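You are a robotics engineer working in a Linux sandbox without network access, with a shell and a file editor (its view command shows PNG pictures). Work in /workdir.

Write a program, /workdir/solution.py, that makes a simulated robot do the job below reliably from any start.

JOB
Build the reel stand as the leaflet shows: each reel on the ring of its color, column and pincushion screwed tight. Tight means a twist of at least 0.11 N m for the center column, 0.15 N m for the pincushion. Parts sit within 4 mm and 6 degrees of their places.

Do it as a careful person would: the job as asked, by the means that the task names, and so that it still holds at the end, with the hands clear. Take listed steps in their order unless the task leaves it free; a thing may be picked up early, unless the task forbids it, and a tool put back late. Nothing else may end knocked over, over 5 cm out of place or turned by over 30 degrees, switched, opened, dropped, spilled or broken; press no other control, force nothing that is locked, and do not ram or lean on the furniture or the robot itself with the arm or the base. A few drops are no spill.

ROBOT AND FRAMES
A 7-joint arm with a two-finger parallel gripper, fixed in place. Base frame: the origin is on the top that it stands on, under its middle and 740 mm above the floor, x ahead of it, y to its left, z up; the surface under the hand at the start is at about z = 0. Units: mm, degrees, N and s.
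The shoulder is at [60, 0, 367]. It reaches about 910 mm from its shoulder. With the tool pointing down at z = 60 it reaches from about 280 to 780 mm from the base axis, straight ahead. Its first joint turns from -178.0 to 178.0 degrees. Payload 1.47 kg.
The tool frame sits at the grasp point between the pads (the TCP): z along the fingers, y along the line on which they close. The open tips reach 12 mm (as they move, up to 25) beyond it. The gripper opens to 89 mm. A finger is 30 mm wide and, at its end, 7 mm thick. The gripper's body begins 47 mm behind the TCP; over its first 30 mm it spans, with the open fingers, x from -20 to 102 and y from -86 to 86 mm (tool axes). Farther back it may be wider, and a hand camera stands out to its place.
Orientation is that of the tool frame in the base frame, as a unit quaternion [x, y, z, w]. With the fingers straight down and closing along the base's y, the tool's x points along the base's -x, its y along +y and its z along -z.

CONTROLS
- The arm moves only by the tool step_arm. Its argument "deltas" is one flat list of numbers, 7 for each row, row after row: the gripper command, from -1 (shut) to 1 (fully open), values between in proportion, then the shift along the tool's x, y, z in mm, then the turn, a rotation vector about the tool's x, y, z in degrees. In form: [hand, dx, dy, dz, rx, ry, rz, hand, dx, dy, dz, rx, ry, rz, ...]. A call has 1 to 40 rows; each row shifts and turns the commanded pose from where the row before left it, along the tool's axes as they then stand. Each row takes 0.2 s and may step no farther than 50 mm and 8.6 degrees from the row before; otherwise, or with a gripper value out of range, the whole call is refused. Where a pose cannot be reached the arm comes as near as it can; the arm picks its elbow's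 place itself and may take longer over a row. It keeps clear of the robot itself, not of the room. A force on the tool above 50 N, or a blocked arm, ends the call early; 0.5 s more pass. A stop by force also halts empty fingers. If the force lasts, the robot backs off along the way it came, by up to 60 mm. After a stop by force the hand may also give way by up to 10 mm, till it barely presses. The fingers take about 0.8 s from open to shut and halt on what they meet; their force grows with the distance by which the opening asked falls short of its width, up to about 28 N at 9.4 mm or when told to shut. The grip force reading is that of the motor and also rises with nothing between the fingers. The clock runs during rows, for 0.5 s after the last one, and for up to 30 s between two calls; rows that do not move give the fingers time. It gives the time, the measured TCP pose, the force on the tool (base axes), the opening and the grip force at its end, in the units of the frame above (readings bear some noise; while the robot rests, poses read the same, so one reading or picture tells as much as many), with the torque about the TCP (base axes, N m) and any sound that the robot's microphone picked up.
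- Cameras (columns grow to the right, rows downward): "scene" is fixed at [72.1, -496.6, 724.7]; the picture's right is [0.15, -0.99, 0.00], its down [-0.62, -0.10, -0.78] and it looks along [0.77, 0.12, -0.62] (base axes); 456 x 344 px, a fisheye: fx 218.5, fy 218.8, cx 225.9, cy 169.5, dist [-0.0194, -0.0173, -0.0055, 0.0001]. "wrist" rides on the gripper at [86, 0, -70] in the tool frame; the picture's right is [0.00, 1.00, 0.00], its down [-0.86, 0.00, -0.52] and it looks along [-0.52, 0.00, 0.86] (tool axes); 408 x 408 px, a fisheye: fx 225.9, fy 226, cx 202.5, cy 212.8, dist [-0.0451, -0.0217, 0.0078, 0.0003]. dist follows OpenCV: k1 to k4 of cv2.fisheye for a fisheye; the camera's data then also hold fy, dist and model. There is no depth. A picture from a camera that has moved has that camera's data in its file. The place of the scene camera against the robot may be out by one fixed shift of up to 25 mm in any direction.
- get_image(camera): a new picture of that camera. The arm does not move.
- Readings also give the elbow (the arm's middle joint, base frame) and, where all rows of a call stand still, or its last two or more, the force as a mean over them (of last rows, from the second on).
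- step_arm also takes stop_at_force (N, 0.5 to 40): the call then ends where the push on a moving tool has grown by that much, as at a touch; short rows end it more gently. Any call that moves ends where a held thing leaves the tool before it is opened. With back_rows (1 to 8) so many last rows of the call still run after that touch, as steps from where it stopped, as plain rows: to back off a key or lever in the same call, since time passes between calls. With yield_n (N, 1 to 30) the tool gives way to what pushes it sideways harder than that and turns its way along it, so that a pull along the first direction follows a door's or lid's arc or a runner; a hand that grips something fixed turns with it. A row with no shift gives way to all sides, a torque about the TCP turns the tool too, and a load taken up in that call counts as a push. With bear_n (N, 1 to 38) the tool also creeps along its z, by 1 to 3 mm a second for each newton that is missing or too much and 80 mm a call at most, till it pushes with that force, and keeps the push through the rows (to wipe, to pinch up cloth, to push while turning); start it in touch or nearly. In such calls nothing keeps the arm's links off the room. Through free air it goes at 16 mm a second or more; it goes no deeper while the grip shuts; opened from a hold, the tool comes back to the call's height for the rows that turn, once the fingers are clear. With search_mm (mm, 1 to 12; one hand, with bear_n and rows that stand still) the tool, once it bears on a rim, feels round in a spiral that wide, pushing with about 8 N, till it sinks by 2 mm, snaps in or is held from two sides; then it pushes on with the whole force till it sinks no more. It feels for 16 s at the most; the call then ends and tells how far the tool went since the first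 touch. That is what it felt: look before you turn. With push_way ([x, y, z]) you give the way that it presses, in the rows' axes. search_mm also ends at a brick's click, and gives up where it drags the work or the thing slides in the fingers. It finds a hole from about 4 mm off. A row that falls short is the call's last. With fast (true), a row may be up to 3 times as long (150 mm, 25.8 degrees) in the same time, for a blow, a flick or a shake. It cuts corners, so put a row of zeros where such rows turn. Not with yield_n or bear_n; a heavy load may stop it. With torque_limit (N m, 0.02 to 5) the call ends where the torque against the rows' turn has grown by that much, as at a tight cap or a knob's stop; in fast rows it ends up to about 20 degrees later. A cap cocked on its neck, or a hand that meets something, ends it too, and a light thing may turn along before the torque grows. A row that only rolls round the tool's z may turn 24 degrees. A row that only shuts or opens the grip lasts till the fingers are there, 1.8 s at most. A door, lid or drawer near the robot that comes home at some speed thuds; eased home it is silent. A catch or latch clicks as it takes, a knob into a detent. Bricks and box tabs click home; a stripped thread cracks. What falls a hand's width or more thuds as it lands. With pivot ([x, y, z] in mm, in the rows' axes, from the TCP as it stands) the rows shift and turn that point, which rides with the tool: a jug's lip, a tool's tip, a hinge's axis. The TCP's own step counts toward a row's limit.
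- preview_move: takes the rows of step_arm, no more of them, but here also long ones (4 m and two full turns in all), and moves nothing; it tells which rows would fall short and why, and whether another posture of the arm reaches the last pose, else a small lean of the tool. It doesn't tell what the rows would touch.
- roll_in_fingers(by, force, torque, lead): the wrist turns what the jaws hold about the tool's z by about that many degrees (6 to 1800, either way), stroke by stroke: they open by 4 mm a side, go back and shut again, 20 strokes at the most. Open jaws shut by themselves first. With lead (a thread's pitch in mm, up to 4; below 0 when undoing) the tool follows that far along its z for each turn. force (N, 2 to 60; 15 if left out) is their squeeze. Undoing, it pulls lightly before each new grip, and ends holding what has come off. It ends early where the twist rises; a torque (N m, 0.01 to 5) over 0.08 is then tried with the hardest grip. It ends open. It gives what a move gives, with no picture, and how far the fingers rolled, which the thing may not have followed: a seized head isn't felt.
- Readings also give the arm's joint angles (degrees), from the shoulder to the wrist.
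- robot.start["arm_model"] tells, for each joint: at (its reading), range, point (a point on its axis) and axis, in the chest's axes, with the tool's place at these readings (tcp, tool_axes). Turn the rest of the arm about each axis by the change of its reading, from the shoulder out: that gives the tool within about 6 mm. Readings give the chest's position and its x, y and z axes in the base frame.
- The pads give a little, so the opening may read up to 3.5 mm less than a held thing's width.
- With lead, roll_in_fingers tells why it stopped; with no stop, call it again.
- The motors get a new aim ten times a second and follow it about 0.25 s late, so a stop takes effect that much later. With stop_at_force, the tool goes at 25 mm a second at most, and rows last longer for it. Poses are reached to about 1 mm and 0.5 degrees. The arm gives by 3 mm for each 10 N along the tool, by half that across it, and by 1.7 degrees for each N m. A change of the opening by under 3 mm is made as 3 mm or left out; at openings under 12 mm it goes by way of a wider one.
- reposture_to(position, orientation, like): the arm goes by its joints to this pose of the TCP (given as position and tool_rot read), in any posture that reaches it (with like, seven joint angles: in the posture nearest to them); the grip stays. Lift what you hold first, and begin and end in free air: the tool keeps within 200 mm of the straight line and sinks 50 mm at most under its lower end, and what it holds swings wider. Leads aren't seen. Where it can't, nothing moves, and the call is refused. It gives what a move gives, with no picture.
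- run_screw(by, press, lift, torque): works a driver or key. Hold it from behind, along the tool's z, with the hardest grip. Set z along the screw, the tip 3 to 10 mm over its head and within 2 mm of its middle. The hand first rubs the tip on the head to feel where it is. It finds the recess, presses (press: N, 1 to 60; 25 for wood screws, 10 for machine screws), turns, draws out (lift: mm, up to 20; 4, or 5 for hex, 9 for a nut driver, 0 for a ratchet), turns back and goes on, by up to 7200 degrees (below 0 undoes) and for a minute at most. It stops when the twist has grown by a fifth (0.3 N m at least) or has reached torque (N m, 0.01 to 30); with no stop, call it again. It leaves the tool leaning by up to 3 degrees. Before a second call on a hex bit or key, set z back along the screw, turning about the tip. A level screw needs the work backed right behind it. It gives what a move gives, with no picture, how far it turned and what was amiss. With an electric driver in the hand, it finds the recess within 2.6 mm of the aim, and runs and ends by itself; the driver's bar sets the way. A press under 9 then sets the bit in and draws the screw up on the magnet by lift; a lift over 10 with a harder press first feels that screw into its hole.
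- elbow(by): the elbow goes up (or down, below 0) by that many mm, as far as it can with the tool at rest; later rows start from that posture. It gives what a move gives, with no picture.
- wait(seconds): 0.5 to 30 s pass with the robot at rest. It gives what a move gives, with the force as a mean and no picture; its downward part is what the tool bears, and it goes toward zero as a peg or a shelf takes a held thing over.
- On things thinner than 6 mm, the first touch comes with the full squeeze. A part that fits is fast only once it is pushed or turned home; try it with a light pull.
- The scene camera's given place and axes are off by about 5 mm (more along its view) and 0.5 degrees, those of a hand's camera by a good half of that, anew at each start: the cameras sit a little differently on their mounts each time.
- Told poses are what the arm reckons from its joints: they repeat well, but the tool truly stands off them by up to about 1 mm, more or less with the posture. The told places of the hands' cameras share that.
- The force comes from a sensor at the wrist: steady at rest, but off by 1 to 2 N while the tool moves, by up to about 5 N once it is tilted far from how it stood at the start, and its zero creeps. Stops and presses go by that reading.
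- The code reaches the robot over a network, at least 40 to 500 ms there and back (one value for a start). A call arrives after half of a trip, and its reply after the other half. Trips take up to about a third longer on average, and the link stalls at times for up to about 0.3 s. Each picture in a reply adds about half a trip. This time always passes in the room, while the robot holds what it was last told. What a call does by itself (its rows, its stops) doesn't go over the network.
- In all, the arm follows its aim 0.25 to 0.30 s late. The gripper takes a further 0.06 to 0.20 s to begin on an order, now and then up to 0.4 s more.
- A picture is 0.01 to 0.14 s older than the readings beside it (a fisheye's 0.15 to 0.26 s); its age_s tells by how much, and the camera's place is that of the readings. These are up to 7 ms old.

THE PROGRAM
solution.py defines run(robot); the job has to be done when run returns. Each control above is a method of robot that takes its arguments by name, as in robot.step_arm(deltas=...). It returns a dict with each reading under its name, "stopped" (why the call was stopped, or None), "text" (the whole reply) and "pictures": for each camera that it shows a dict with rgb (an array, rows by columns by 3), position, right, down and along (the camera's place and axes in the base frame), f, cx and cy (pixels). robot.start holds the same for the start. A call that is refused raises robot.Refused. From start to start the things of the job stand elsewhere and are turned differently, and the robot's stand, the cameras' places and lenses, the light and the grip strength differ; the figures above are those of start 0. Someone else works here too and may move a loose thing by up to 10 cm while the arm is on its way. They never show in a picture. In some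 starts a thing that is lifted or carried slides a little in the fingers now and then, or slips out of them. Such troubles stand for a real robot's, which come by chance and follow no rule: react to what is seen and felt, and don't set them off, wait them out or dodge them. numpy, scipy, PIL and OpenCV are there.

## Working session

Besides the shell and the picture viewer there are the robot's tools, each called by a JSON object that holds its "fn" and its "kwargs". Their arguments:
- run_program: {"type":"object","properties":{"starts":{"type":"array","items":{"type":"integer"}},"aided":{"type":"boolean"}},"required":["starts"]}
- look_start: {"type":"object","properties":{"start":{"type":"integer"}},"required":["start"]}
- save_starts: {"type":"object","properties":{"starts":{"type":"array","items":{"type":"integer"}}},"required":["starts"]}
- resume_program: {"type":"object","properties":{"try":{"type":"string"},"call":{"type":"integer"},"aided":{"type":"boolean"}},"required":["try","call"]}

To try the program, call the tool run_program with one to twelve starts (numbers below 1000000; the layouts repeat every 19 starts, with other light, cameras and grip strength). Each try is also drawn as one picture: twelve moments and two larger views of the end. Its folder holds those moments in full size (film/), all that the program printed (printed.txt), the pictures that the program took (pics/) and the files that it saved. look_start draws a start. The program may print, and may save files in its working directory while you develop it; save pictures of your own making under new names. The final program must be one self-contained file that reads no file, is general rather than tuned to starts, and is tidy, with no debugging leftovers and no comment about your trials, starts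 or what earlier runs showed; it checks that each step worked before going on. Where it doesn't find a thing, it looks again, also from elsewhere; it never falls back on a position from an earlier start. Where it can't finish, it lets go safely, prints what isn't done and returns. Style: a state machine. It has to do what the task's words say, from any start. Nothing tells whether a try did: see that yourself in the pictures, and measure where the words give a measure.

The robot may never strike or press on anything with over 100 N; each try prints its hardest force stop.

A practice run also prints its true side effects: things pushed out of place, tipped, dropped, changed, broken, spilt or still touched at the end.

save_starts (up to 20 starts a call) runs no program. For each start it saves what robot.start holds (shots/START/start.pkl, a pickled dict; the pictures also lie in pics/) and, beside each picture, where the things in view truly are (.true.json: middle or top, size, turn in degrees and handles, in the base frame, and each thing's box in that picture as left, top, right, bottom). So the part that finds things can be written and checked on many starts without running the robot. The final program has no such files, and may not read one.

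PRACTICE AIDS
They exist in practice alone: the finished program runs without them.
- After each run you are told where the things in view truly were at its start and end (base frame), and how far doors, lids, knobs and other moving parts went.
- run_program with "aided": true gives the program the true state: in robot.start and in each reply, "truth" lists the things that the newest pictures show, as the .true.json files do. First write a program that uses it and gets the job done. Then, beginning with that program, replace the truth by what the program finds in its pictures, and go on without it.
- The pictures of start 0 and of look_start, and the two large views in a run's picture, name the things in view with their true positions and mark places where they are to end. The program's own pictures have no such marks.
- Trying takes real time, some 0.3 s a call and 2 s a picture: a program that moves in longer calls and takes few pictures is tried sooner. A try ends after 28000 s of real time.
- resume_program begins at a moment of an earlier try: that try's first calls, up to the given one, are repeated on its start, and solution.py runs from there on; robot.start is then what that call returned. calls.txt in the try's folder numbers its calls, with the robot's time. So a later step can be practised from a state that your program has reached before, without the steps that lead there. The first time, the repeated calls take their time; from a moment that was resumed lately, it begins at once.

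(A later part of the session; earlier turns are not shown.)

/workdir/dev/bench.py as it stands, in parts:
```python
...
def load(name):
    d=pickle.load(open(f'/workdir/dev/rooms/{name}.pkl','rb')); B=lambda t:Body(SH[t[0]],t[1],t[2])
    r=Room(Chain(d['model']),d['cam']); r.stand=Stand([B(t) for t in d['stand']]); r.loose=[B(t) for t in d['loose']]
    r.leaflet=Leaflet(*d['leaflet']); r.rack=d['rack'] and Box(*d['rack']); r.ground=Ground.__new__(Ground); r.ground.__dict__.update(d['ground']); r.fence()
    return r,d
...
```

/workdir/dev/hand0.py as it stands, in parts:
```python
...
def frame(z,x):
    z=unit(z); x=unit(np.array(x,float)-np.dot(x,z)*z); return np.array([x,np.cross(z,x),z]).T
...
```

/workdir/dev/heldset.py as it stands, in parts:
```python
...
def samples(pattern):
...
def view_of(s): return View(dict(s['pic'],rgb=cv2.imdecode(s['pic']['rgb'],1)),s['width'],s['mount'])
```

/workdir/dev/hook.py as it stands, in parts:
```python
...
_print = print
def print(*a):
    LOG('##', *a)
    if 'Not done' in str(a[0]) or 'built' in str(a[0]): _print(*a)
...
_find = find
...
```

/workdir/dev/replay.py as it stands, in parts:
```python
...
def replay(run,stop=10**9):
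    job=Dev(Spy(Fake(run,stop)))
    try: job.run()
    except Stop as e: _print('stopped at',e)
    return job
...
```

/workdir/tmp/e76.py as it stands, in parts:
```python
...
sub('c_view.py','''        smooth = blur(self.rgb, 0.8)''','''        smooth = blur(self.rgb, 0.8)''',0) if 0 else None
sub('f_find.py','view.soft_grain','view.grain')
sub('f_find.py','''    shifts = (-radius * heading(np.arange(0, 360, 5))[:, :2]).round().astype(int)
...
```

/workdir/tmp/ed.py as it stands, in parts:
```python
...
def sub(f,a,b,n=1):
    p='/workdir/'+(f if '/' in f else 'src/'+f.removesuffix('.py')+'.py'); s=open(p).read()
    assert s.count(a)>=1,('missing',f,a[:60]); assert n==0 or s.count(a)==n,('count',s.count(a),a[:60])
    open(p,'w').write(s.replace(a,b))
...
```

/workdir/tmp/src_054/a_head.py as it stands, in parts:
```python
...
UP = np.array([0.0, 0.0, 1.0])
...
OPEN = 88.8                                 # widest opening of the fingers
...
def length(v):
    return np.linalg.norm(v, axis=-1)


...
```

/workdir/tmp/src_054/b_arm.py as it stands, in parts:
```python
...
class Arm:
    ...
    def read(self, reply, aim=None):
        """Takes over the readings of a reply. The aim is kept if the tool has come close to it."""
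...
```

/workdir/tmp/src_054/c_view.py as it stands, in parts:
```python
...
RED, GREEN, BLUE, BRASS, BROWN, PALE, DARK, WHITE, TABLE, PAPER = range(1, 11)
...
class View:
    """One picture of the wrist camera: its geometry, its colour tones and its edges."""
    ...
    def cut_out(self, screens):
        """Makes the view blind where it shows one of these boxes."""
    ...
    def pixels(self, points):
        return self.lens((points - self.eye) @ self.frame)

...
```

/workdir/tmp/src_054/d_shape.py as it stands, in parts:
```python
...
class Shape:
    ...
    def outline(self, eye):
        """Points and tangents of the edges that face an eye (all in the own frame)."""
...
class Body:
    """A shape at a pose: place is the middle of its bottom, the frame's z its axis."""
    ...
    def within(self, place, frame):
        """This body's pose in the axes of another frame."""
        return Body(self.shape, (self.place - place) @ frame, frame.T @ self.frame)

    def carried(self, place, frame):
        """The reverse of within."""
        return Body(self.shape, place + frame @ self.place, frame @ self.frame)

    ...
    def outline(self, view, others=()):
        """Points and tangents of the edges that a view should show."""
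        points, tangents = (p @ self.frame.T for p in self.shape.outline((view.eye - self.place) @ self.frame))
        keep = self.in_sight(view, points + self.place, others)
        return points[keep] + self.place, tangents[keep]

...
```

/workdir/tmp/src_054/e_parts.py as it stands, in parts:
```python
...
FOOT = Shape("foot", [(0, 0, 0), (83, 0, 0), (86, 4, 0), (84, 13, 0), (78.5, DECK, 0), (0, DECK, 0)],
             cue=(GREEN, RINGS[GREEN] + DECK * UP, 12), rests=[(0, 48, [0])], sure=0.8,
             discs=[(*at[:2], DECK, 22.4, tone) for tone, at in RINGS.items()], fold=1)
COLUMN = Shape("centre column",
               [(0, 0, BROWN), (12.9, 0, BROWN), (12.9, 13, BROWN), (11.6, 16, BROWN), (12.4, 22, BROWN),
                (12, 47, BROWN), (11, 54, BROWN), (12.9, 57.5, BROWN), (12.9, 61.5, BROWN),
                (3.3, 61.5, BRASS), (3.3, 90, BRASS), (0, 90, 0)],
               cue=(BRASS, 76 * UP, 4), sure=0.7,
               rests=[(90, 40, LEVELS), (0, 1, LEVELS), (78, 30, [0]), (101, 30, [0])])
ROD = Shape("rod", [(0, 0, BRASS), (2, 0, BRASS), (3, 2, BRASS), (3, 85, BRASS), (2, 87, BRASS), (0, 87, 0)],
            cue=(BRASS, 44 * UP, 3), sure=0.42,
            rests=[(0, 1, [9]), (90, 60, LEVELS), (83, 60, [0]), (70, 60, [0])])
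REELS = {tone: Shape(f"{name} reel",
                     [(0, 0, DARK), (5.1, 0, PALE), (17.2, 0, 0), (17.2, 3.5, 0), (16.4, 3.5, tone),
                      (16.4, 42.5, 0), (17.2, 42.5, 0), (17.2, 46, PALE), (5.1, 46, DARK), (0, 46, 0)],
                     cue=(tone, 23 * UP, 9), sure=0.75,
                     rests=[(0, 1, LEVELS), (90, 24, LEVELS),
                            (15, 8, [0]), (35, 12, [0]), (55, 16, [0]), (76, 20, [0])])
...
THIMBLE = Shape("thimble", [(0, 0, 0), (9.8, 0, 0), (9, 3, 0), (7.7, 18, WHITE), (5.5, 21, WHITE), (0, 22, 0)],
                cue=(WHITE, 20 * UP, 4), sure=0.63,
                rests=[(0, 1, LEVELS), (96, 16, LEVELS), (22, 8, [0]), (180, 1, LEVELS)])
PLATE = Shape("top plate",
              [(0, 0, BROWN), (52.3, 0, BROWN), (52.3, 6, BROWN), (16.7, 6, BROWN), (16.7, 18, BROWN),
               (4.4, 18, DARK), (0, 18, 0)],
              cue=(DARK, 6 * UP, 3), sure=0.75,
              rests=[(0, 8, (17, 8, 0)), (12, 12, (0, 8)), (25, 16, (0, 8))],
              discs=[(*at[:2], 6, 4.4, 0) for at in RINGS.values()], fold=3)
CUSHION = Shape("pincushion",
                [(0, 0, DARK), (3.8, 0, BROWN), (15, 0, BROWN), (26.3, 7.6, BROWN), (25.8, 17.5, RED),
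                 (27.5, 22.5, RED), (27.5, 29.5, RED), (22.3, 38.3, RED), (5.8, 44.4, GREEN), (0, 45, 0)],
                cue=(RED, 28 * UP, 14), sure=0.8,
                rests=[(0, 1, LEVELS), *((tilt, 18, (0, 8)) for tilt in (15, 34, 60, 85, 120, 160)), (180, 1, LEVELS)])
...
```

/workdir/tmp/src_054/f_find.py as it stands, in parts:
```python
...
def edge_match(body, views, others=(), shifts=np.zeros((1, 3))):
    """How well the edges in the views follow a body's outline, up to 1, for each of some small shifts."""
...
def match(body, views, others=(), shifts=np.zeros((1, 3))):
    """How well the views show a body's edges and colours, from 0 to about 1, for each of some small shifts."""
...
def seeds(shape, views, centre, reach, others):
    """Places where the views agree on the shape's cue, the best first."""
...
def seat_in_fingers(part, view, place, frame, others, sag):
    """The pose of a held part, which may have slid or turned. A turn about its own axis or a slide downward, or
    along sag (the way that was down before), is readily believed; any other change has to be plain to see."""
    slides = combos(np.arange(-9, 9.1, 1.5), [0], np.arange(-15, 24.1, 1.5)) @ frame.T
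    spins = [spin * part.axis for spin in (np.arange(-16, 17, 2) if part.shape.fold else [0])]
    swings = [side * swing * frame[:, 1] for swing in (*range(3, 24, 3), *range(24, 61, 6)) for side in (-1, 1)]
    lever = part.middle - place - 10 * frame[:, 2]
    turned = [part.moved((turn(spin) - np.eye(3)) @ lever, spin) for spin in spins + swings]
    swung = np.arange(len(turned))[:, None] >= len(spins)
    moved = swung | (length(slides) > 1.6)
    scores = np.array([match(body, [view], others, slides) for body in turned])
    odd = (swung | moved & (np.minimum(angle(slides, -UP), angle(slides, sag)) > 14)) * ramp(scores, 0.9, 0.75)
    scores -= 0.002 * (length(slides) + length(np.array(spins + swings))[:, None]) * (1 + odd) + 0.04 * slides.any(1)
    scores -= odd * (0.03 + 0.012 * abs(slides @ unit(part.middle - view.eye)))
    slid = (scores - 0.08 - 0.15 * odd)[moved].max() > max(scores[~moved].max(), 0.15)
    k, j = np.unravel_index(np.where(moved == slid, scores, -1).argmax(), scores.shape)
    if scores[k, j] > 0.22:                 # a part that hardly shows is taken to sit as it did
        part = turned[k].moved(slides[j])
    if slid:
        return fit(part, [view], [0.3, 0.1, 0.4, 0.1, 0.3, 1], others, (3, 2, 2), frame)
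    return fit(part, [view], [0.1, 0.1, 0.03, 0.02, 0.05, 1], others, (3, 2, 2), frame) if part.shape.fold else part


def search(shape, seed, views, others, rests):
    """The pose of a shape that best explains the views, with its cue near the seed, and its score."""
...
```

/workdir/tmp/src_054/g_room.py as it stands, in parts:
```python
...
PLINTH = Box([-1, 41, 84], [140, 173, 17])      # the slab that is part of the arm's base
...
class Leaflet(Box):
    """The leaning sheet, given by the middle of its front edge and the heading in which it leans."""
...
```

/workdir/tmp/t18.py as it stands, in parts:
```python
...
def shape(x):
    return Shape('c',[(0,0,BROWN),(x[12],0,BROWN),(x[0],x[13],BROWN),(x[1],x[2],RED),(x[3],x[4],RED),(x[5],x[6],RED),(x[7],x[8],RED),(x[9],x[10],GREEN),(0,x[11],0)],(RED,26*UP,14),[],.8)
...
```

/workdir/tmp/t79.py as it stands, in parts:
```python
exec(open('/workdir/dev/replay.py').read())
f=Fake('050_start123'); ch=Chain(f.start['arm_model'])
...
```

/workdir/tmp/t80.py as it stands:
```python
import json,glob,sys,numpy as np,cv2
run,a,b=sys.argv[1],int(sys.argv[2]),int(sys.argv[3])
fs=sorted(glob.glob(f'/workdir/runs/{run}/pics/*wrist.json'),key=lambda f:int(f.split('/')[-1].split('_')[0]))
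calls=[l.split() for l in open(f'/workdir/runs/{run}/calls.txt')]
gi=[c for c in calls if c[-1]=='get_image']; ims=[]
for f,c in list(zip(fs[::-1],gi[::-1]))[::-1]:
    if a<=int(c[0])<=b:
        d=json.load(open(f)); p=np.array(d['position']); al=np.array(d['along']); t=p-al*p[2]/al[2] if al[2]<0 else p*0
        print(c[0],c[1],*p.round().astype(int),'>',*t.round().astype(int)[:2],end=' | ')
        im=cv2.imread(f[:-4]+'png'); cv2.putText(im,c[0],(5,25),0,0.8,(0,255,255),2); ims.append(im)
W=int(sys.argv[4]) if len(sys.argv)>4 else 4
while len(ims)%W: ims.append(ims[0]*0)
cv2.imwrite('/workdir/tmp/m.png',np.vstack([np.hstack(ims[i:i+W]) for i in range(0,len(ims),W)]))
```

```bash
cd /workdir; export OMP_NUM_THREADS=1; cat > tmp/t81.py <<'E'
exec(open('/workdir/dev/replay.py').read())
import json
d=pickle.load(open('/workdir/dev/rooms/055_start1002_636.pkl','rb'))
SH={s.name:s for s in [FOOT,COLUMN,ROD,THIMBLE,PLATE,CUSHION,*REELS.values()]}; B=lambda t:Body(SH[t[0]],t[1],t[2])
others=[B(t) for t in d['stand']+d['loose'] if t[0]!='thimble']; screens=[PLINTH,Leaflet(*d['leaflet'])]
def V(n,run='054_start1002'):
    j=json.load(open(f'/workdir/runs/{run}/pics/{n}_wrist.json')); j['rgb']=cv2.imread(f'/workdir/runs/{run}/pics/{n}_wrist.png')[...,::-1].copy()
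    return View(j,OPEN,d['mount'],d['hue']).cut_out(screens)
T=np.array([519,377,9.]); ims=[]
for group,c in (((873,876,879),[430,430,0]),((1245,1248,1251),[430,430,0]),((805,808,812),[330,480,0])):
    vs=[V(n) for n in group]
    for v in vs:
        p=v.pixels(T).round().astype(int); im=np.pad(v.rgb,((60,60),(60,60),(0,0)))[p[1]+30:p[1]+90,p[0]+30:p[0]+90]; w=np.pad(v.tones[WHITE],60)[p[1]+30:p[1]+90,p[0]+30:p[0]+90]
        if im.shape[:2]==(60,60): ims.append(cv2.resize(np.vstack([im[...,::-1],np.dstack([w]*3)]),None,fx=3,fy=3,interpolation=0))
    S=seeds(THIMBLE,vs,np.array(c,float),300,others+screens)
    _print([s.round().astype(int).tolist() for s in S[:12]], 'rank',[k for k,s in enumerate(S) if length((s-T)[:2])<20][:2])
    _print([(round(s,2),b.middle.round().astype(int).tolist(),round(b.tilt)) for s,b in _find(THIMBLE,vs,np.array(c,float),300,others+screens,2)[:6]])
    s,b=search(THIMBLE,T+[0,0,5],vs,others,THIMBLE.rests); _print('true seed',round(s,2),b.middle.round(),round(b.tilt),match(b,vs),edge_match(b,vs))
cv2.imwrite('/workdir/tmp/m.png',np.hstack(ims))
E
python3 tmp/t81.py
```

```text
[[484, 244, 48], [454, 250, 48], [295, 670, 48], [586, 697, 32], [373, 472, 8], [562, 238, 48], [427, 475, 8], [586, 712, 32], [562, 682, 48], [484, 229, 32], [376, 646, -16], [532, 241, 48]] rank []
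[(np.float64(0.41), [603, 706, 37], 0), (np.float64(0.41), [603, 692, 37], 0), (np.float64(0.36), [490, 226, 35], 98), (np.float64(0.33), [562, 234, 36], 179), (np.float64(0.27), [288, 672, 37], 0), (np.float64(0.26), [455, 245, 37], 0)]
true seed 0.01 [520. 385.  37.] 0 [0.] [0.]
[[559, 676, 48], [586, 694, 32], [505, 244, 48], [490, 244, 48], [559, 709, 48], [427, 475, 8], [373, 472, 8], [520, 241, 48], [532, 241, 48], [496, 229, 32], [598, 712, 24], [427, 622, 8]] rank []
[(np.float64(0.45), [540, 234, 36], 96), (np.float64(0.42), [485, 240, 35], 95), (np.float64(0.4), [602, 688, 37], 0), (np.float64(0.37), [510, 237, 34], 95), (np.float64(0.24), [561, 674, 37], 0), (np.float64(0.19), [420, 476, 9], 83)]
true seed 0.01 [514. 383.  11.] 0 [0.] [0.]
[[210, 660, 48], [192, 630, 48], [249, 660, 24], [510, 267, 48], [549, 237, 32], [243, 669, 16], [270, 663, 24], [489, 267, 48], [450, 273, 48], [258, 672, 8], [372, 471, 8], [282, 642, 48]] rank [218, 220]
[(np.float64(0.57), [532, 230, 33], 96), (np.float64(0.52), [179, 643, 37], 0), (np.float64(0.52), [245, 677, 11], 0), (np.float64(0.51), [519, 242, 38], 97), (np.float64(0.46), [517, 258, 37], 0), (np.float64(0.45), [553, 227, 19], 0)]
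true seed 0.03 [528. 389.  37.] 0 [0.] [0.]
```

View /workdir/tmp/m.png

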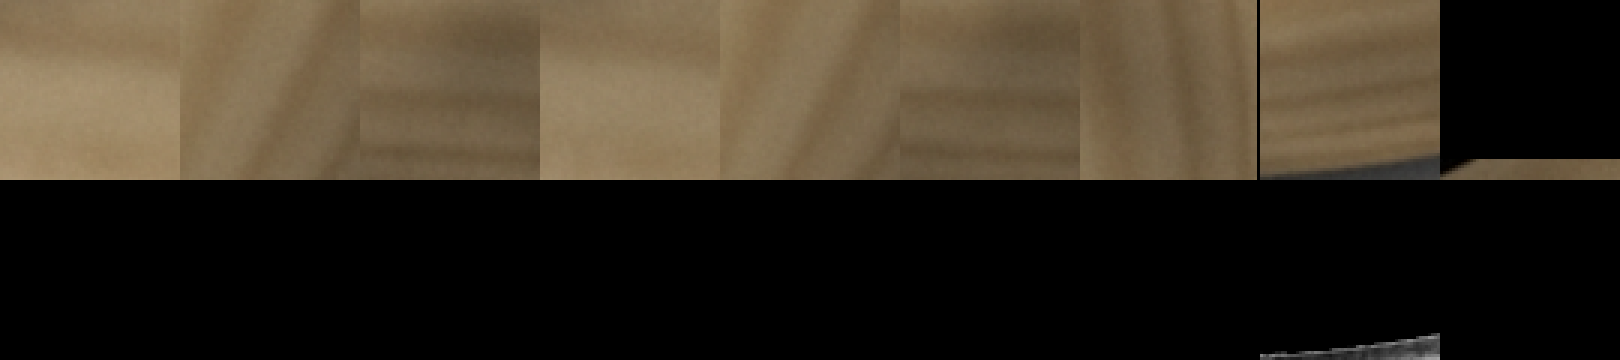

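```bash
cd /workdir; python3 tmp/t80.py 054_start1002 690 830 6 >/dev/null; python3 -c "
import cv2; im=cv2.imread('tmp/m.png'); print(im.shape); cv2.imwrite('tmp/m.png',cv2.resize(im,None,fx=0.75,fy=0.75,interpolation=cv2.INTER_AREA))"
```

```text
(2856, 2448, 3)
```

View /workdir/tmp/m.png

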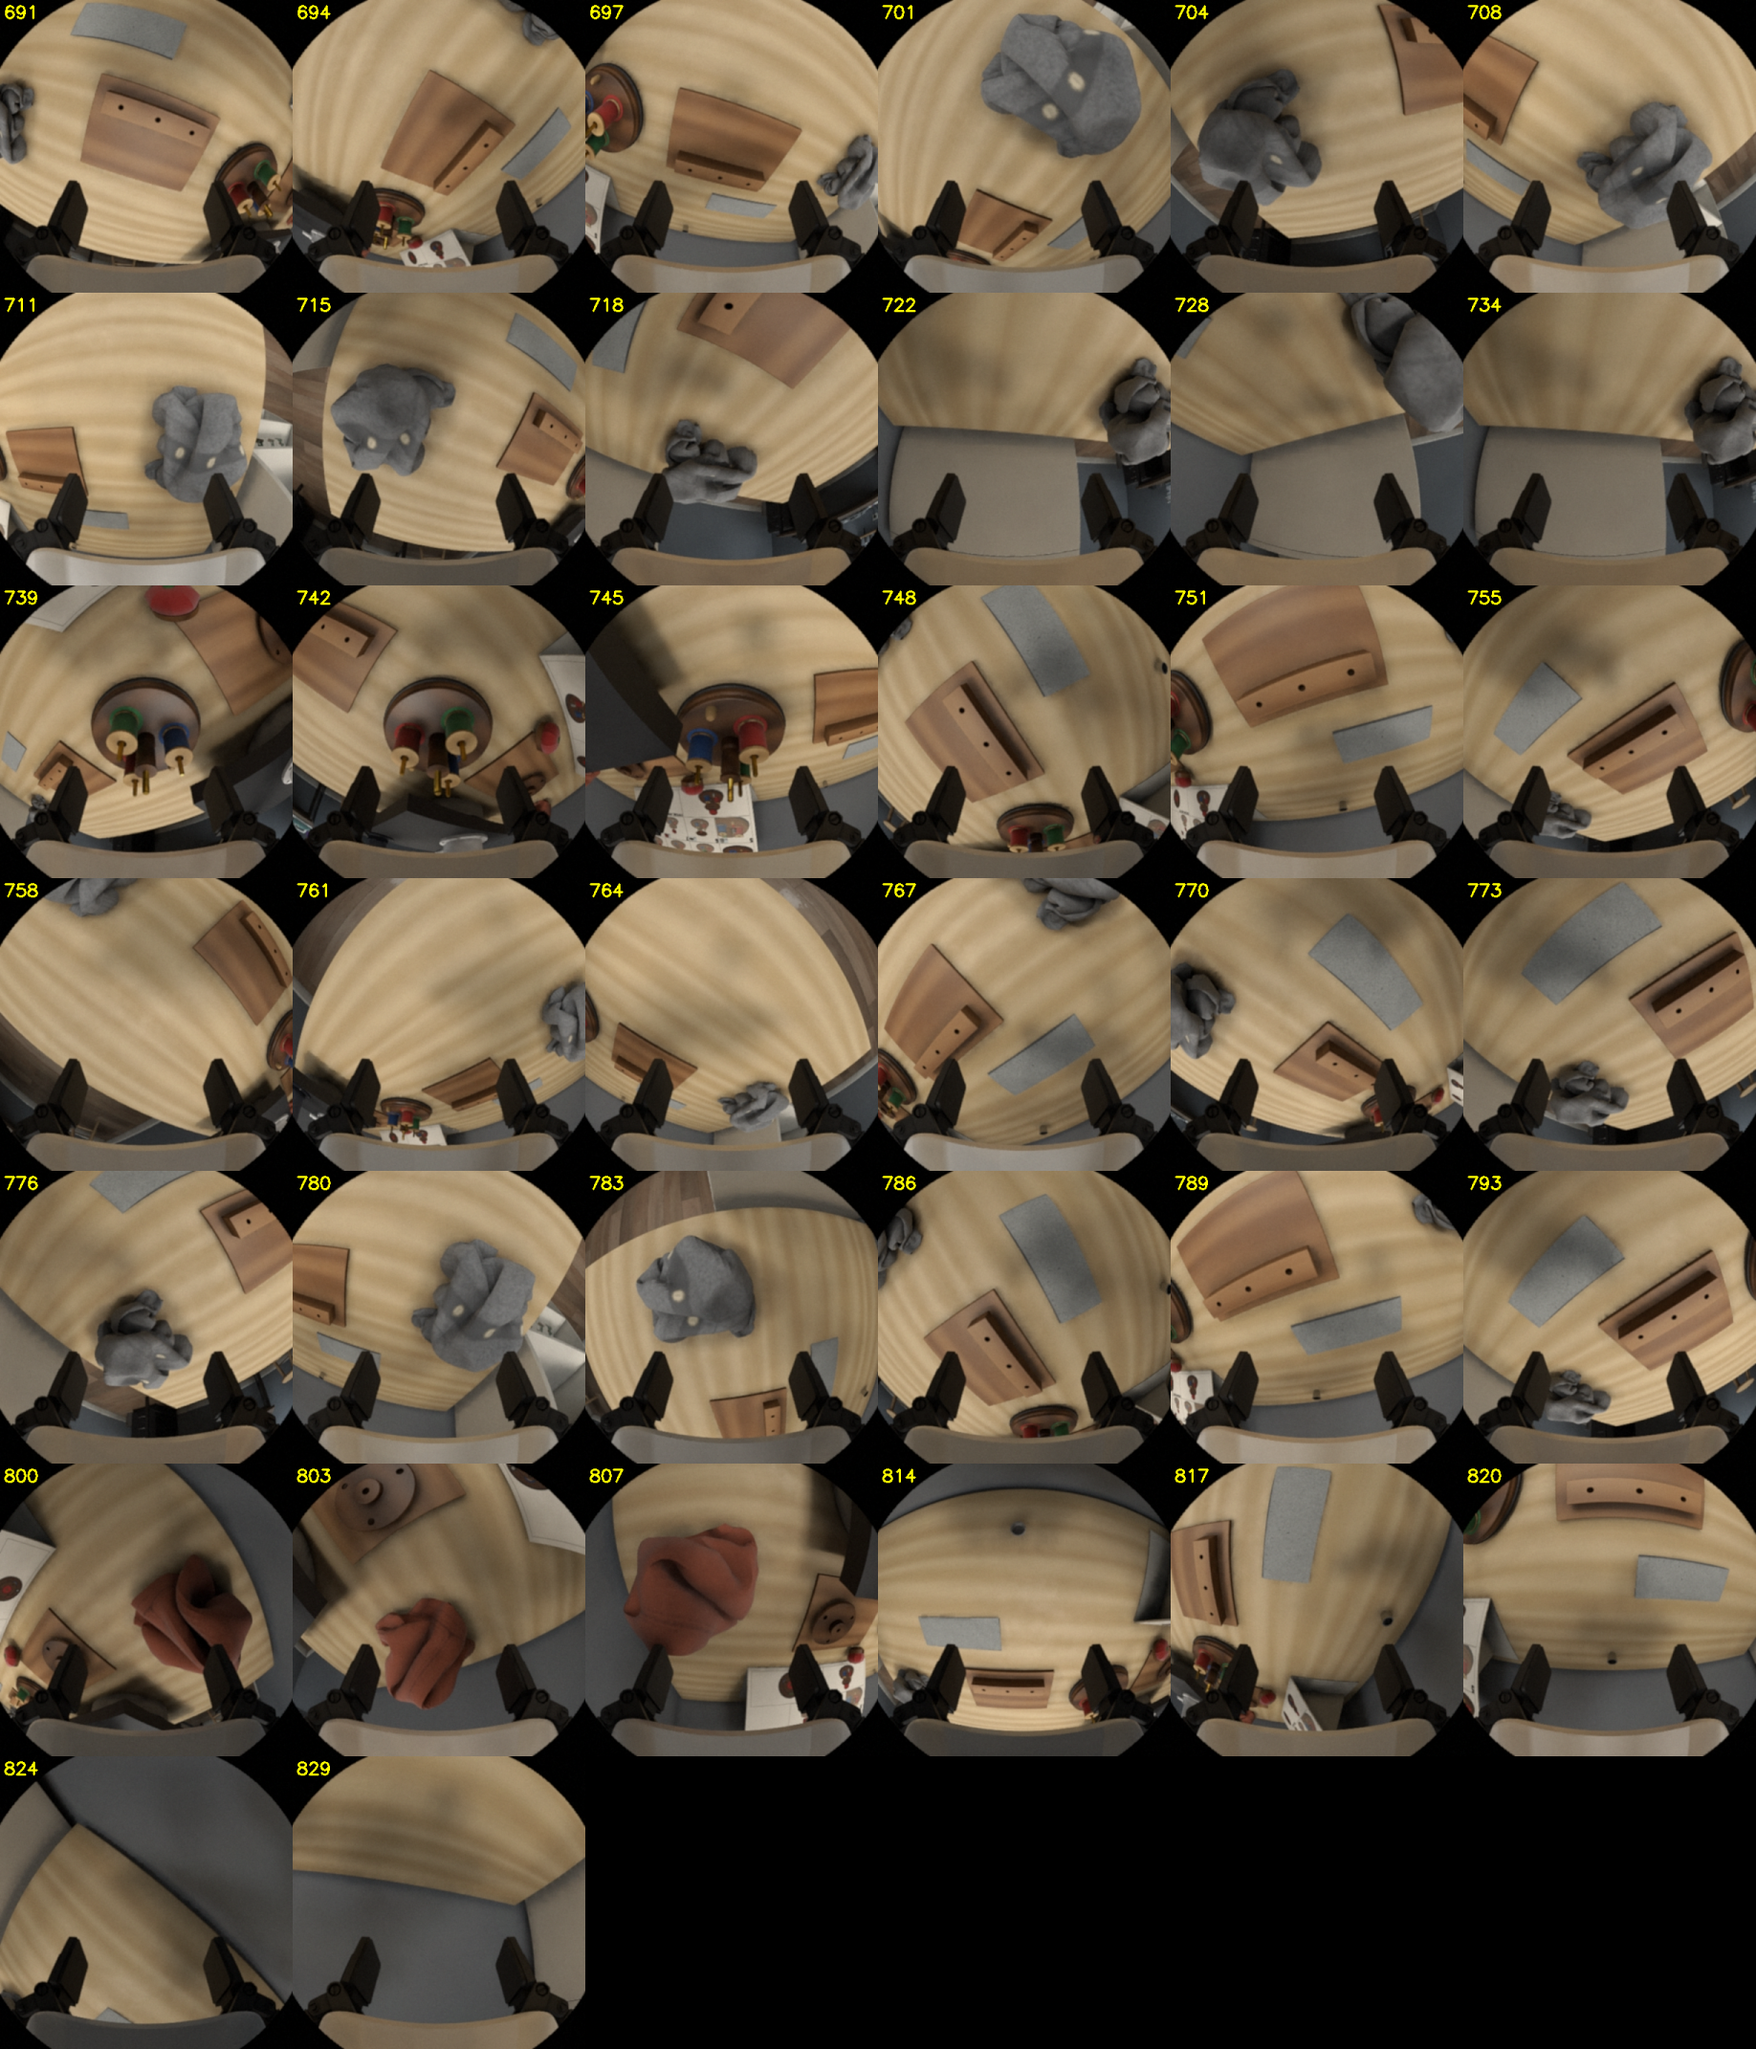

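```bash
cd /workdir; ls runs/*/rec.pkl | wc -l; du -sh runs; df -h /workdir | tail -1; ls runs | cut -d_ -f1 | uniq -c | awk '{printf "%s:%s ", $2,$1}'; echo; ls dev dev/rooms | tr '\n' ' ' | cut -c1-2500; grep -l "seek thimble" runs/*/log.txt | tr '\n' ' '
```

```text
133
9.5G	runs
/dev/vda        252G   12G   70G  15% /
002:1 003:1 005:1 006:1 007:1 008:1 009:1 010:1 011:1 012:2 013:12 014:1 015:1 016:1 017:1 018:2 019:3 020:8 021:6 022:1 023:1 024:6 025:1 026:6 027:6 028:6 029:1 030:1 031:6 032:6 033:1 034:6 035:1 036:8 037:1 038:1 039:1 040:1 041:1 042:10 043:1 044:1 045:1 046:1 047:1 048:10 049:12 050:12 051:1 052:1 053:10 054:10 055:2 056:1 057:1 
dev: bench.py calls.py cam0.py collect.py data.py hand0.py heldset.py hook.py kin0.py l.sh lib0.py mont.py replay.py resume.py roomdump.py rooms s.sh  dev/rooms: 019_start35.pkl 019_start4.pkl 020_start1.pkl 020_start19.pkl 020_start3.pkl 020_start6.pkl 020_start8.pkl 021_start5.pkl 021_start7.pkl 021_start9.pkl 024_start13.pkl 024_start2.pkl 026_start10.pkl 026_start11.pkl 026_start12.pkl 026_start14.pkl 026_start14_114.pkl 026_start15.pkl 026_start17.pkl 026_start17_372.pkl 028_start21_852.pkl 032_start66_240.pkl 034_start73_614.pkl 036_start79_411.pkl 036_start81_171.pkl 042_start87_53.pkl 042_start93_677.pkl 055_start1002_636.pkl 
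runs/020_start3/log.txt runs/024_start14/log.txt runs/027_start3/log.txt runs/028_start3/log.txt runs/032_start68/log.txt runs/035_start73/log.txt runs/036_start79/log.txt runs/042_start87/log.txt runs/048_start106/log.txt runs/049_start109/log.txt runs/049_start117/log.txt 
```

```bash
cd /workdir; python3 tmp/t80.py 054_start1001 300 620 8; python3 -c "
import cv2; im=cv2.imread('tmp/m.png'); print(im.shape); cv2.imwrite('tmp/m.png',cv2.resize(im,None,fx=0.6,fy=0.6,interpolation=cv2.INTER_AREA))"
```

```text
301 534.2 692 -388 208 > 642 -300 | 304 539.1 709 -244 189 > 633 -378 | 308 547.0 565 -365 189 > 710 -311 | 316 560.0 610 -400 194 > 678 -306 | 327 578.1 380 -338 208 > 329 -223 | 339 595.3 423 -248 217 > 290 -257 | 342 598.5 431 -254 214 > 300 -263 | 346 603.7 431 -254 202 > 308 -263 | 349 606.7 431 -254 214 > 301 -263 | 353 611.9 432 -253 202 > 309 -262 | 363 629.0 408 -206 217 > 298 -280 | 366 632.1 418 -210 214 > 309 -283 | 370 637.1 418 -210 202 > 315 -279 | 373 640.4 418 -210 214 > 309 -283 | 376 643.0 416 -212 214 > 307 -285 | 380 648.0 415 -212 202 > 313 -281 | 390 665.3 387 -184 216 > 310 -292 | 393 668.6 397 -191 214 > 319 -297 | 397 673.7 398 -190 202 > 324 -290 | 400 676.9 398 -190 214 > 320 -297 | 403 679.5 395 -188 214 > 318 -294 | 407 684.6 394 -188 201 > 323 -290 | 417 701.4 388 -185 216 > 308 -292 | 420 704.5 397 -186 215 > 321 -294 | 424 709.8 397 -186 202 > 326 -288 | 427 713.0 397 -186 214 > 321 -294 | 430 715.9 395 -192 214 > 316 -298 | 434 721.0 394 -192 201 > 322 -292 | 444 738.3 386 -184 217 > 310 -291 | 447 741.6 399 -189 215 > 319 -296 | 451 746.8 399 -189 201 > 326 -290 | 454 750.0 399 -189 214 > 321 -296 | 457 752.8 394 -189 214 > 317 -296 | 461 758.2 394 -190 202 > 322 -288 | 471 775.1 387 -184 216 > 309 -292 | 474 778.1 396 -186 213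 > 319 -292 | 478 783.2 396 -186 201 > 323 -287 | 481 786.4 395 -187 214 > 320 -291 | 484 789.2 396 -192 213 > 320 -298 | 488 794.2 397 -192 201 > 324 -292 | 500 814.1 414 -219 216 > 294 -273 | 503 817.1 424 -224 214 > 304 -278 | 507 822.5 425 -224 201 > 311 -274 | 510 825.6 425 -224 214 > 303 -277 | 513 828.2 422 -225 215 > 304 -277 | 517 833.5 423 -225 201 > 310 -275 | 527 850.7 416 -234 216 > 289 -266 | 530 853.7 399 -245 236 > 345 -260 | 542 874.1 389 -269 235 > 334 -254 | 545 877.2 397 -273 238 > 342 -258 | 549 882.9 398 -273 220 > 347 -260 | 552 886.3 398 -273 238 > 343 -259 | 556 892.1 398 -274 220 > 347 -260 | 566 910.1 388 -268 235 > 334 -254 | 569 913.1 398 -273 234 > 344 -259 | 573 918.4 398 -274 220 > 347 -260 | 576 921.7 398 -273 233 > 344 -259 | 579 924.3 394 -272 234 > 340 -258 | 583 929.5 394 -272 221 > 343 -259 | 593 947.2 380 -285 235 > 334 -252 | 596 950.2 387 -290 234 > 341 -257 | 600 955.6 387 -290 219 > 343 -261 | 603 958.8 387 -290 234 > 340 -258 | 606 961.5 388 -289 234 > 342 -256 | 610 966.8 388 -289 219 > 345 -258 | 620 984.0 378 -283 236 > 332 -251 | (3672, 3264, 3)
```

```bash
cd /workdir; python3 - <<'E'
import glob,cv2,numpy as np
run='054_start1001'
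fs=sorted(glob.glob(f'/workdir/runs/{run}/pics/*wrist.png'),key=lambda f:int(f.split('/')[-1].split('_')[0]))
gi=[l.split() for l in open(f'/workdir/runs/{run}/calls.txt') if 'get_image' in l]
M={int(c[0]):f for f,c in zip(fs[::-1],gi[::-1])}
ims=[]
for n in (308,316,327,339,342,346,349,353,366,370,393,397,503,507,527,530,542,549):
    im=cv2.imread(M[n]); im=cv2.resize(im[120:360,105:305],None,fx=1.6,fy=1.6,interpolation=cv2.INTER_CUBIC); cv2.putText(im,str(n),(5,25),0,0.8,(0,255,255),2); ims.append(im)
cv2.imwrite('tmp/m.png',np.vstack([np.hstack(ims[i:i+6]) for i in range(0,18,6)]))
E
sed -n 316,346p runs/054_start1001/calls.txt | awk '{printf "%s:%s:%s ", $1,$2,substr($4,1,4)}'
```

```text
316:560.0:get_ 317:563.7:step 318:565.1:step 319:566.4:step 320:568.0:step 321:569.4:repo 322:571.2:repo 323:573.2:repo 324:574.4:repo 325:576.8:step 326:577.9:step 327:578.1:get_ 328:579.9:step 329:581.1:step 330:582.8:step 331:584.0:repo 332:586.4:repo 333:587.4:repo 334:589.9:step 335:591.0:step 336:593.0:step 337:594.0:step 338:595.0:step 339:595.3:get_ 340:597.2:step 341:598.2:step 342:598.5:get_ 343:599.9:step 344:602.4:step 345:603.4:step 346:603.7:get_ 
```

View /workdir/tmp/m.png

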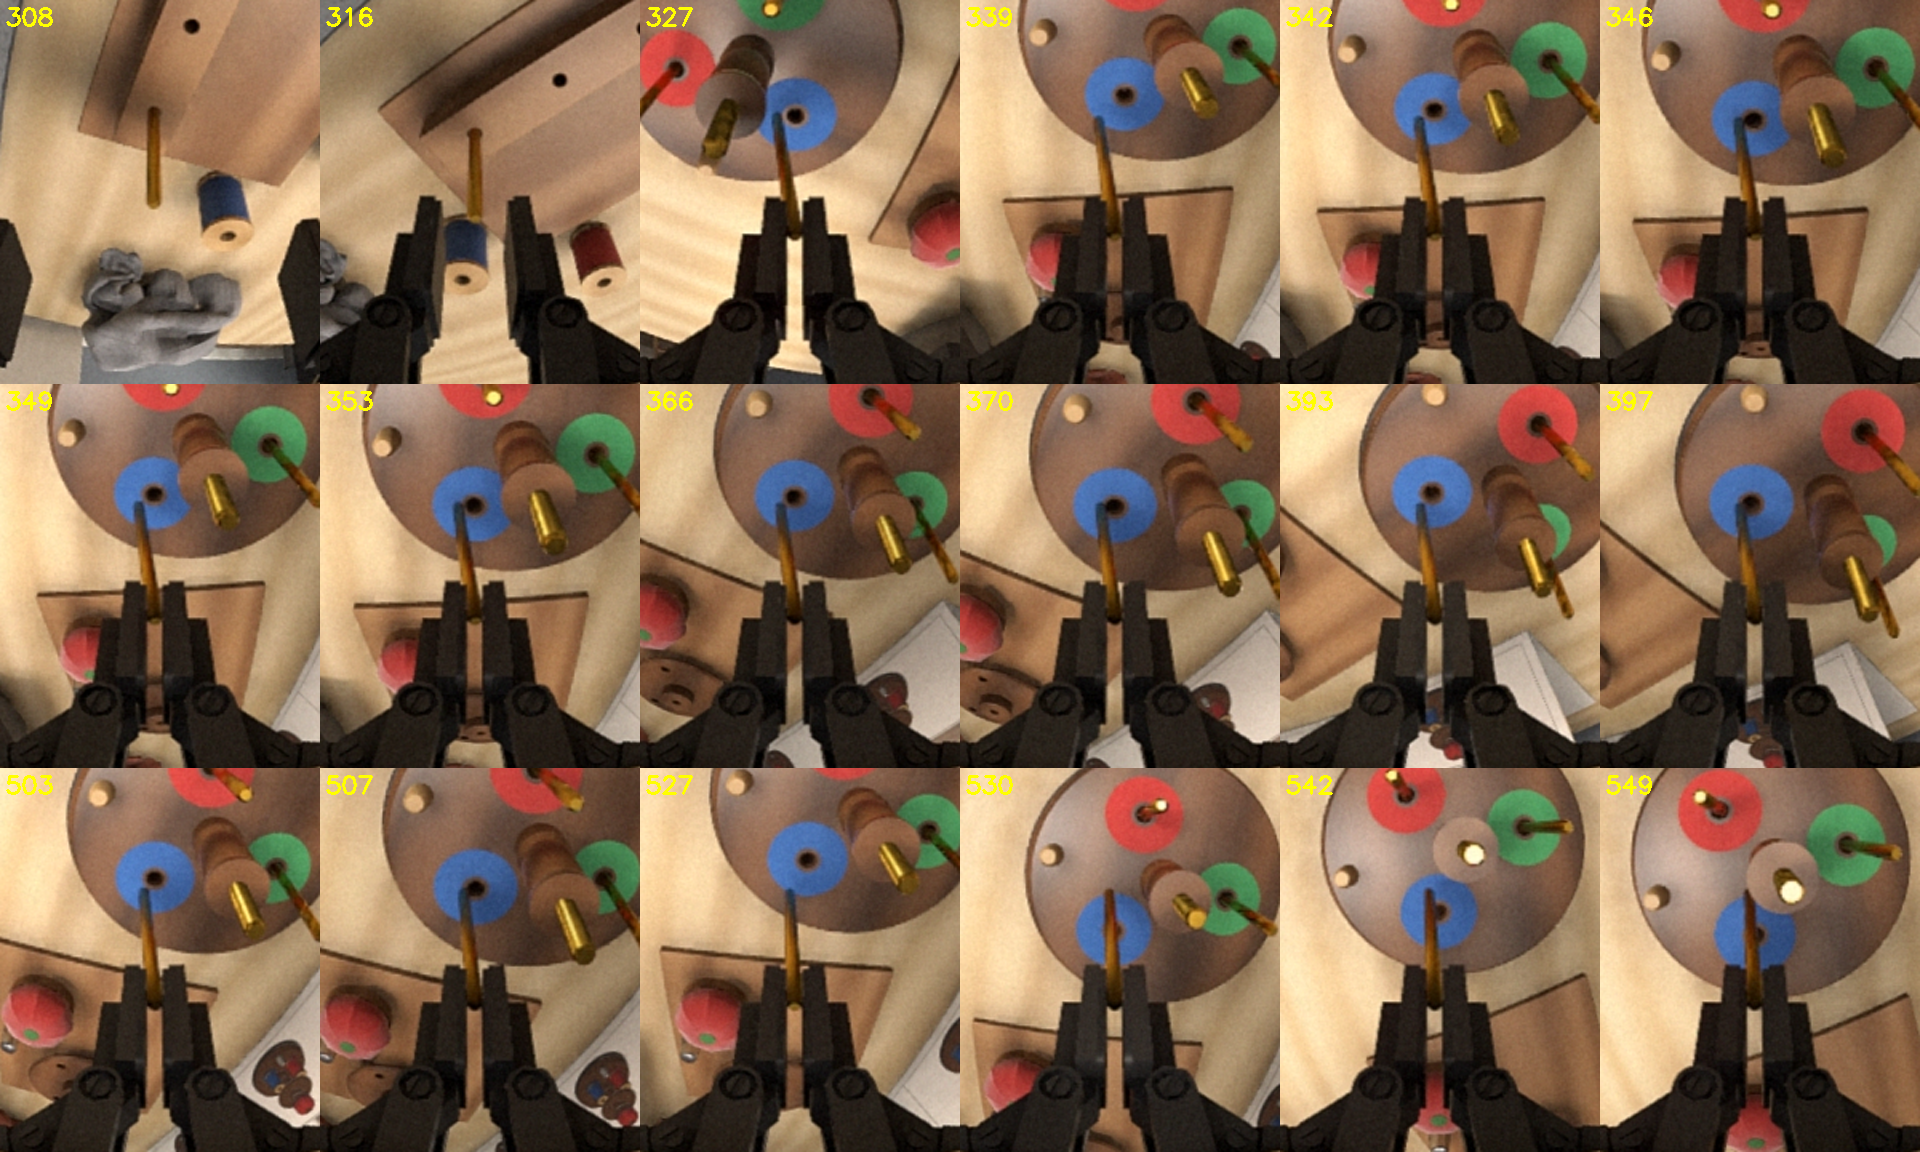

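```bash
cd /workdir; cat dev/heldset.py; echo ----; cat dev/bench.py | head -60; ls -la tmp/*.pkl dev/*.pkl 2>/dev/null | awk '{print $5,$9}'; grep -l "heldset\|seat_in_fingers" tmp/*.py | tr '\n' ' '
```

```text
exec(open('/workdir/dev/replay.py').read())
ST={s.name:s for s in leaflet_steps()}
def samples(pattern):
    for f in sorted(glob.glob(f'/workdir/runs/{pattern}/held.pkl')):
        run=f.split('/')[-2]; H=pickle.load(open(f,'rb'))
        if not H: continue
        P=pictures(run+'/..'+'/'+run) if 0 else None
        fk=Fake.__new__(Fake); fk.start,fk.rec=pickle.load(open(f.replace('held','rec'),'rb')); n=0; last=fk.start; want={h[0]:h for h in H}
        for name,r in fk.rec:
            if isinstance(r,str): continue
            n+=1
            if 'width' in r: last=r
            if n in want:
                _,nm,pl,fr,mount,later=want[n]; p=r['pictures']['wrist']; place=np.array(last['position']); frame=Rotation.from_quat(last['tool_rot']).as_matrix()
                held=Body(ST[nm].shape,pl,fr); part=held.carried(place,frame); L=[t for t in r['truth'] if t['name']==TN.get(held.shape.name,'cotton reel')]
                if not L: continue
                t=min(L,key=lambda t: length(part.middle-t['centre']))
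                yield dict(run=run,n=n,step=ST[nm],held=held,part=part,place=place,frame=frame,width=last['width'],later=later,off=(t['centre']-part.middle)@frame,tilt=t['tilt'],pic=p,mount=mount)
def view_of(s): return View(dict(s['pic'],rgb=cv2.imdecode(s['pic']['rgb'],1)),s['width'],s['mount'])
----
exec(open('/workdir/dev/replay.py').read())
SH={s.name:s for s in [FOOT,COLUMN,ROD,THIMBLE,PLATE,CUSHION,*REELS.values()]}
def load(name):
    d=pickle.load(open(f'/workdir/dev/rooms/{name}.pkl','rb')); B=lambda t:Body(SH[t[0]],t[1],t[2])
    r=Room(Chain(d['model']),d['cam']); r.stand=Stand([B(t) for t in d['stand']]); r.loose=[B(t) for t in d['loose']]
    r.leaflet=Leaflet(*d['leaflet']); r.rack=d['rack'] and Box(*d['rack']); r.ground=Ground.__new__(Ground); r.ground.__dict__.update(d['ground']); r.fence()
    return r,d
def views_of(run,a,b,mount): return [View(p[0],p[1],mount) for k,p in pictures(run).items() if a<=k<=b][-3:]
127181 tmp/a.pkl
127181 tmp/b.pkl
64651131 tmp/h1.pkl
71009623 tmp/h2.pkl
57162308 tmp/inhand.pkl
922197 tmp/route.pkl
471222 tmp/t.pkl
915329 tmp/thimble.pkl
452035285 tmp/wb.pkl
61842 tmp/wb2.pkl
tmp/e5.py tmp/e_tidy.py tmp/solution_028.py tmp/t13.py tmp/t16.py tmp/t17.py tmp/t19.py tmp/t39.py tmp/t40.py tmp/t41.py tmp/t58.py tmp/t75.py 
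```

```bash
cd /workdir; export OMP_NUM_THREADS=1; cat tmp/t75.py | head -40; cat > tmp/t82.py <<'E'
exec(open('/workdir/dev/heldset.py').read())
S=[s for pat in ('042*','048*','049*','05*') for s in samples(pat) if s['step'].shape is ROD]
pickle.dump([{k:(v if k not in('step','held','part') else (v.name if k=='step' else (v.place,v.frame))) for k,v in s.items()} for s in S],open('/workdir/tmp/rods.pkl','wb'))
off=np.array([s['off'] for s in S]); _print(len(S), np.percentile(abs(off[:,1]),[50,90,99,100]).round(2))
for s in S:
    if abs(s['off'][1])>1.6: _print(s['run'],s['n'],s['off'].round(1),s['tilt'],s['width'])
E
python3 tmp/t82.py | tail -30
```

```text
exec(open('/workdir/dev/replay.py').read())
import tracemalloc,collections,functools
PK=collections.defaultdict(int); stack=[]
def wrap(owner,name,label):
    f=getattr(owner,name) if not isinstance(owner,dict) else owner[name]
    def g(*a,**k):
        cur,pk=tracemalloc.get_traced_memory()
        for s in stack: s[1]=max(s[1],pk)
        tracemalloc.reset_peak(); stack.append([cur,cur])
        try: return f(*a,**k)
        finally:
            pk=tracemalloc.get_traced_memory()[1]
            for s in stack: s[1]=max(s[1],pk)
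            c,p=stack.pop(); PK[label]=max(PK[label],(p-c)>>20); PK['TOTAL']=max(PK['TOTAL'],(p-B[0])>>20)
    if isinstance(owner,dict): owner[name]=g
    else: setattr(owner,name,g)
for n in 'grasps hand_clearance postures vantage route placings presses tug berths way_out'.split(): wrap(Room,n,n)
for n in 'seeds search seat_in_fingers find_leaflet calibrate table_hue fit amid_three'.split(): wrap(globals(),n,n)
wrap(View,'__init__','View'); wrap(View,'cut_out','cut_out'); wrap(Ground,'__init__','Ground')
f=Fake(sys.argv[1],int(sys.argv[2])); job=Dev(Spy(f)); tracemalloc.start(); B=[0]
try: job.run()
except Stop as e: _print('stopped',e)
_print(dict(PK), len(hand_points(50)[0]))
552 [0.3 0.7 1.2 1.5]
```

```bash
cd /workdir; export OMP_NUM_THREADS=1; cp -r src tmp/src_055; cd tmp; python3 - <<'E'
from ed import *
sub('f_find.py','''for side in (-1, 1)]
    lever =''','''for side in (-1, 1)]
    if part.shape is ROD:                   # so thin that it may even cant between the pads
        swings += [cant * np.cross(part.axis, frame[:, 1]) for cant in range(-10, 11) if abs(cant) > 1]
    lever =''',1)
E
cd ..; cat > tmp/t83.py <<'E'
exec(open('/workdir/dev/heldset.py').read())
import json
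run='054_start1001'
fs=sorted(glob.glob(f'/workdir/runs/{run}/pics/*wrist.png'),key=lambda f:int(f.split('/')[-1].split('_')[0]))
gi=[l.split() for l in open(f'/workdir/runs/{run}/calls.txt') if 'get_image' in l]
M={int(c[0]):f for f,c in zip(fs[::-1],gi[::-1])}
ref=[s for s in samples('055_start1001') if s['step'].shape is ROD][-1]; mount=ref['mount']
cam=lambda p:(np.array(p['position']),Rotation.from_matrix(np.array([p[k] for k in('right','down','along')]).T).as_matrix())
e,F=cam(ref['pic']); ce,cF=(e-ref['place'])@ref['frame'],ref['frame'].T@F
held=ref['held']; _print('ref',held.place,held.axis); ims=[]
for n in (327,339,342,346,349,353,366,370):
    j=json.load(open(M[n][:-3]+'json')); j['rgb']=cv2.imread(M[n])[...,::-1].copy(); e,F=cam(j); frame=F@cF.T; place=e-frame@ce
    v=View(j,6,mount); t0=time.process_time()
    part=seat_in_fingers(held.carried(place,frame),v,place,frame,[],-UP); held=part.within(place,frame)
    _print(n,held.place.round(1),held.axis.round(3).tolist(),match(part,[v]).round(2).tolist(),round(time.process_time()-t0,2))
    im=cv2.resize(j['rgb'][...,::-1],None,fx=3,fy=3,interpolation=cv2.INTER_CUBIC)
    for p in v.pixels(part.outline(v)[0]): cv2.circle(im,tuple((3*p+1).round().astype(int)),1,(255,0,255),-1)
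    ims.append(im[480:900,500:740])
cv2.imwrite('/workdir/tmp/m.png',np.hstack(ims))
E
python3 tmp/t83.py
```

```text
ref [-0.   0.  72.5] [-0. -0. -1.]
327 [-0.  -5.4 72.2] [-0.002, 0.087, -0.996] [0.5] 0.07
339 [-0.  -5.4 72.2] [-0.002, 0.087, -0.996] [0.53] 0.06
342 [-0.  -5.4 72.2] [-0.002, 0.087, -0.996] [0.54] 0.07
346 [-0.  -5.4 72.2] [-0.002, 0.087, -0.996] [0.5] 0.07
349 [-0.  -5.4 72.2] [-0.002, 0.087, -0.996] [0.52] 0.06
353 [-0.  -5.4 72.2] [-0.002, 0.087, -0.996] [0.46] 0.06
366 [-0.  -5.4 72.2] [-0.002, 0.087, -0.996] [0.54] 0.05
370 [-0.  -5.4 72.2] [-0.002, 0.087, -0.996] [0.52] 0.05
```

View /workdir/tmp/m.png

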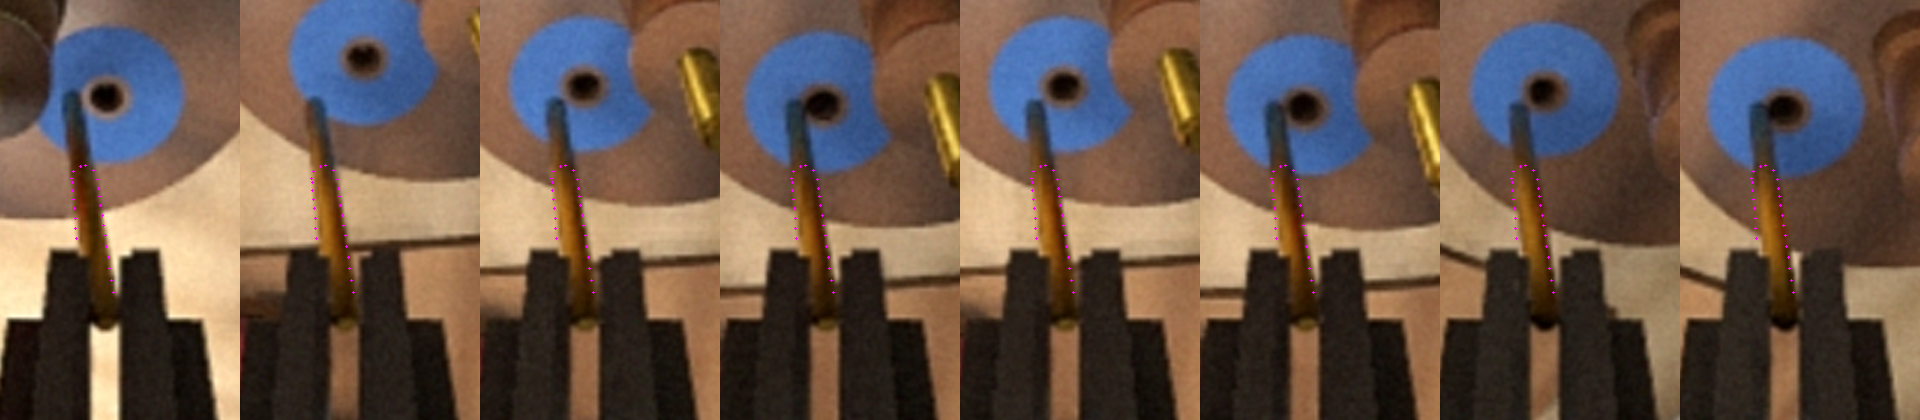

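```bash
cd /workdir; export OMP_NUM_THREADS=1; cat > tmp/t84.py <<'E'
exec(open('/workdir/dev/heldset.py').read())
S=pickle.load(open('/workdir/tmp/rods.pkl','rb')); bad=0
for s in S:
    part=Body(ROD,*s['part']); v=view_of(s)
    new=seat_in_fingers(part,v,s['place'],s['frame'],[],-UP); d=(new.middle-part.middle)@s['frame']
    if abs(d[1])>0.3: _print(s['run'],s['n'],'true',s['off'].round(1),'got',d.round(1),match(part,[v]).round(2).tolist(),match(new,[v]).round(2).tolist()); bad+=1
_print(bad,len(S))
E
python3 tmp/t84.py | tail -30
```

```text
0 552
```

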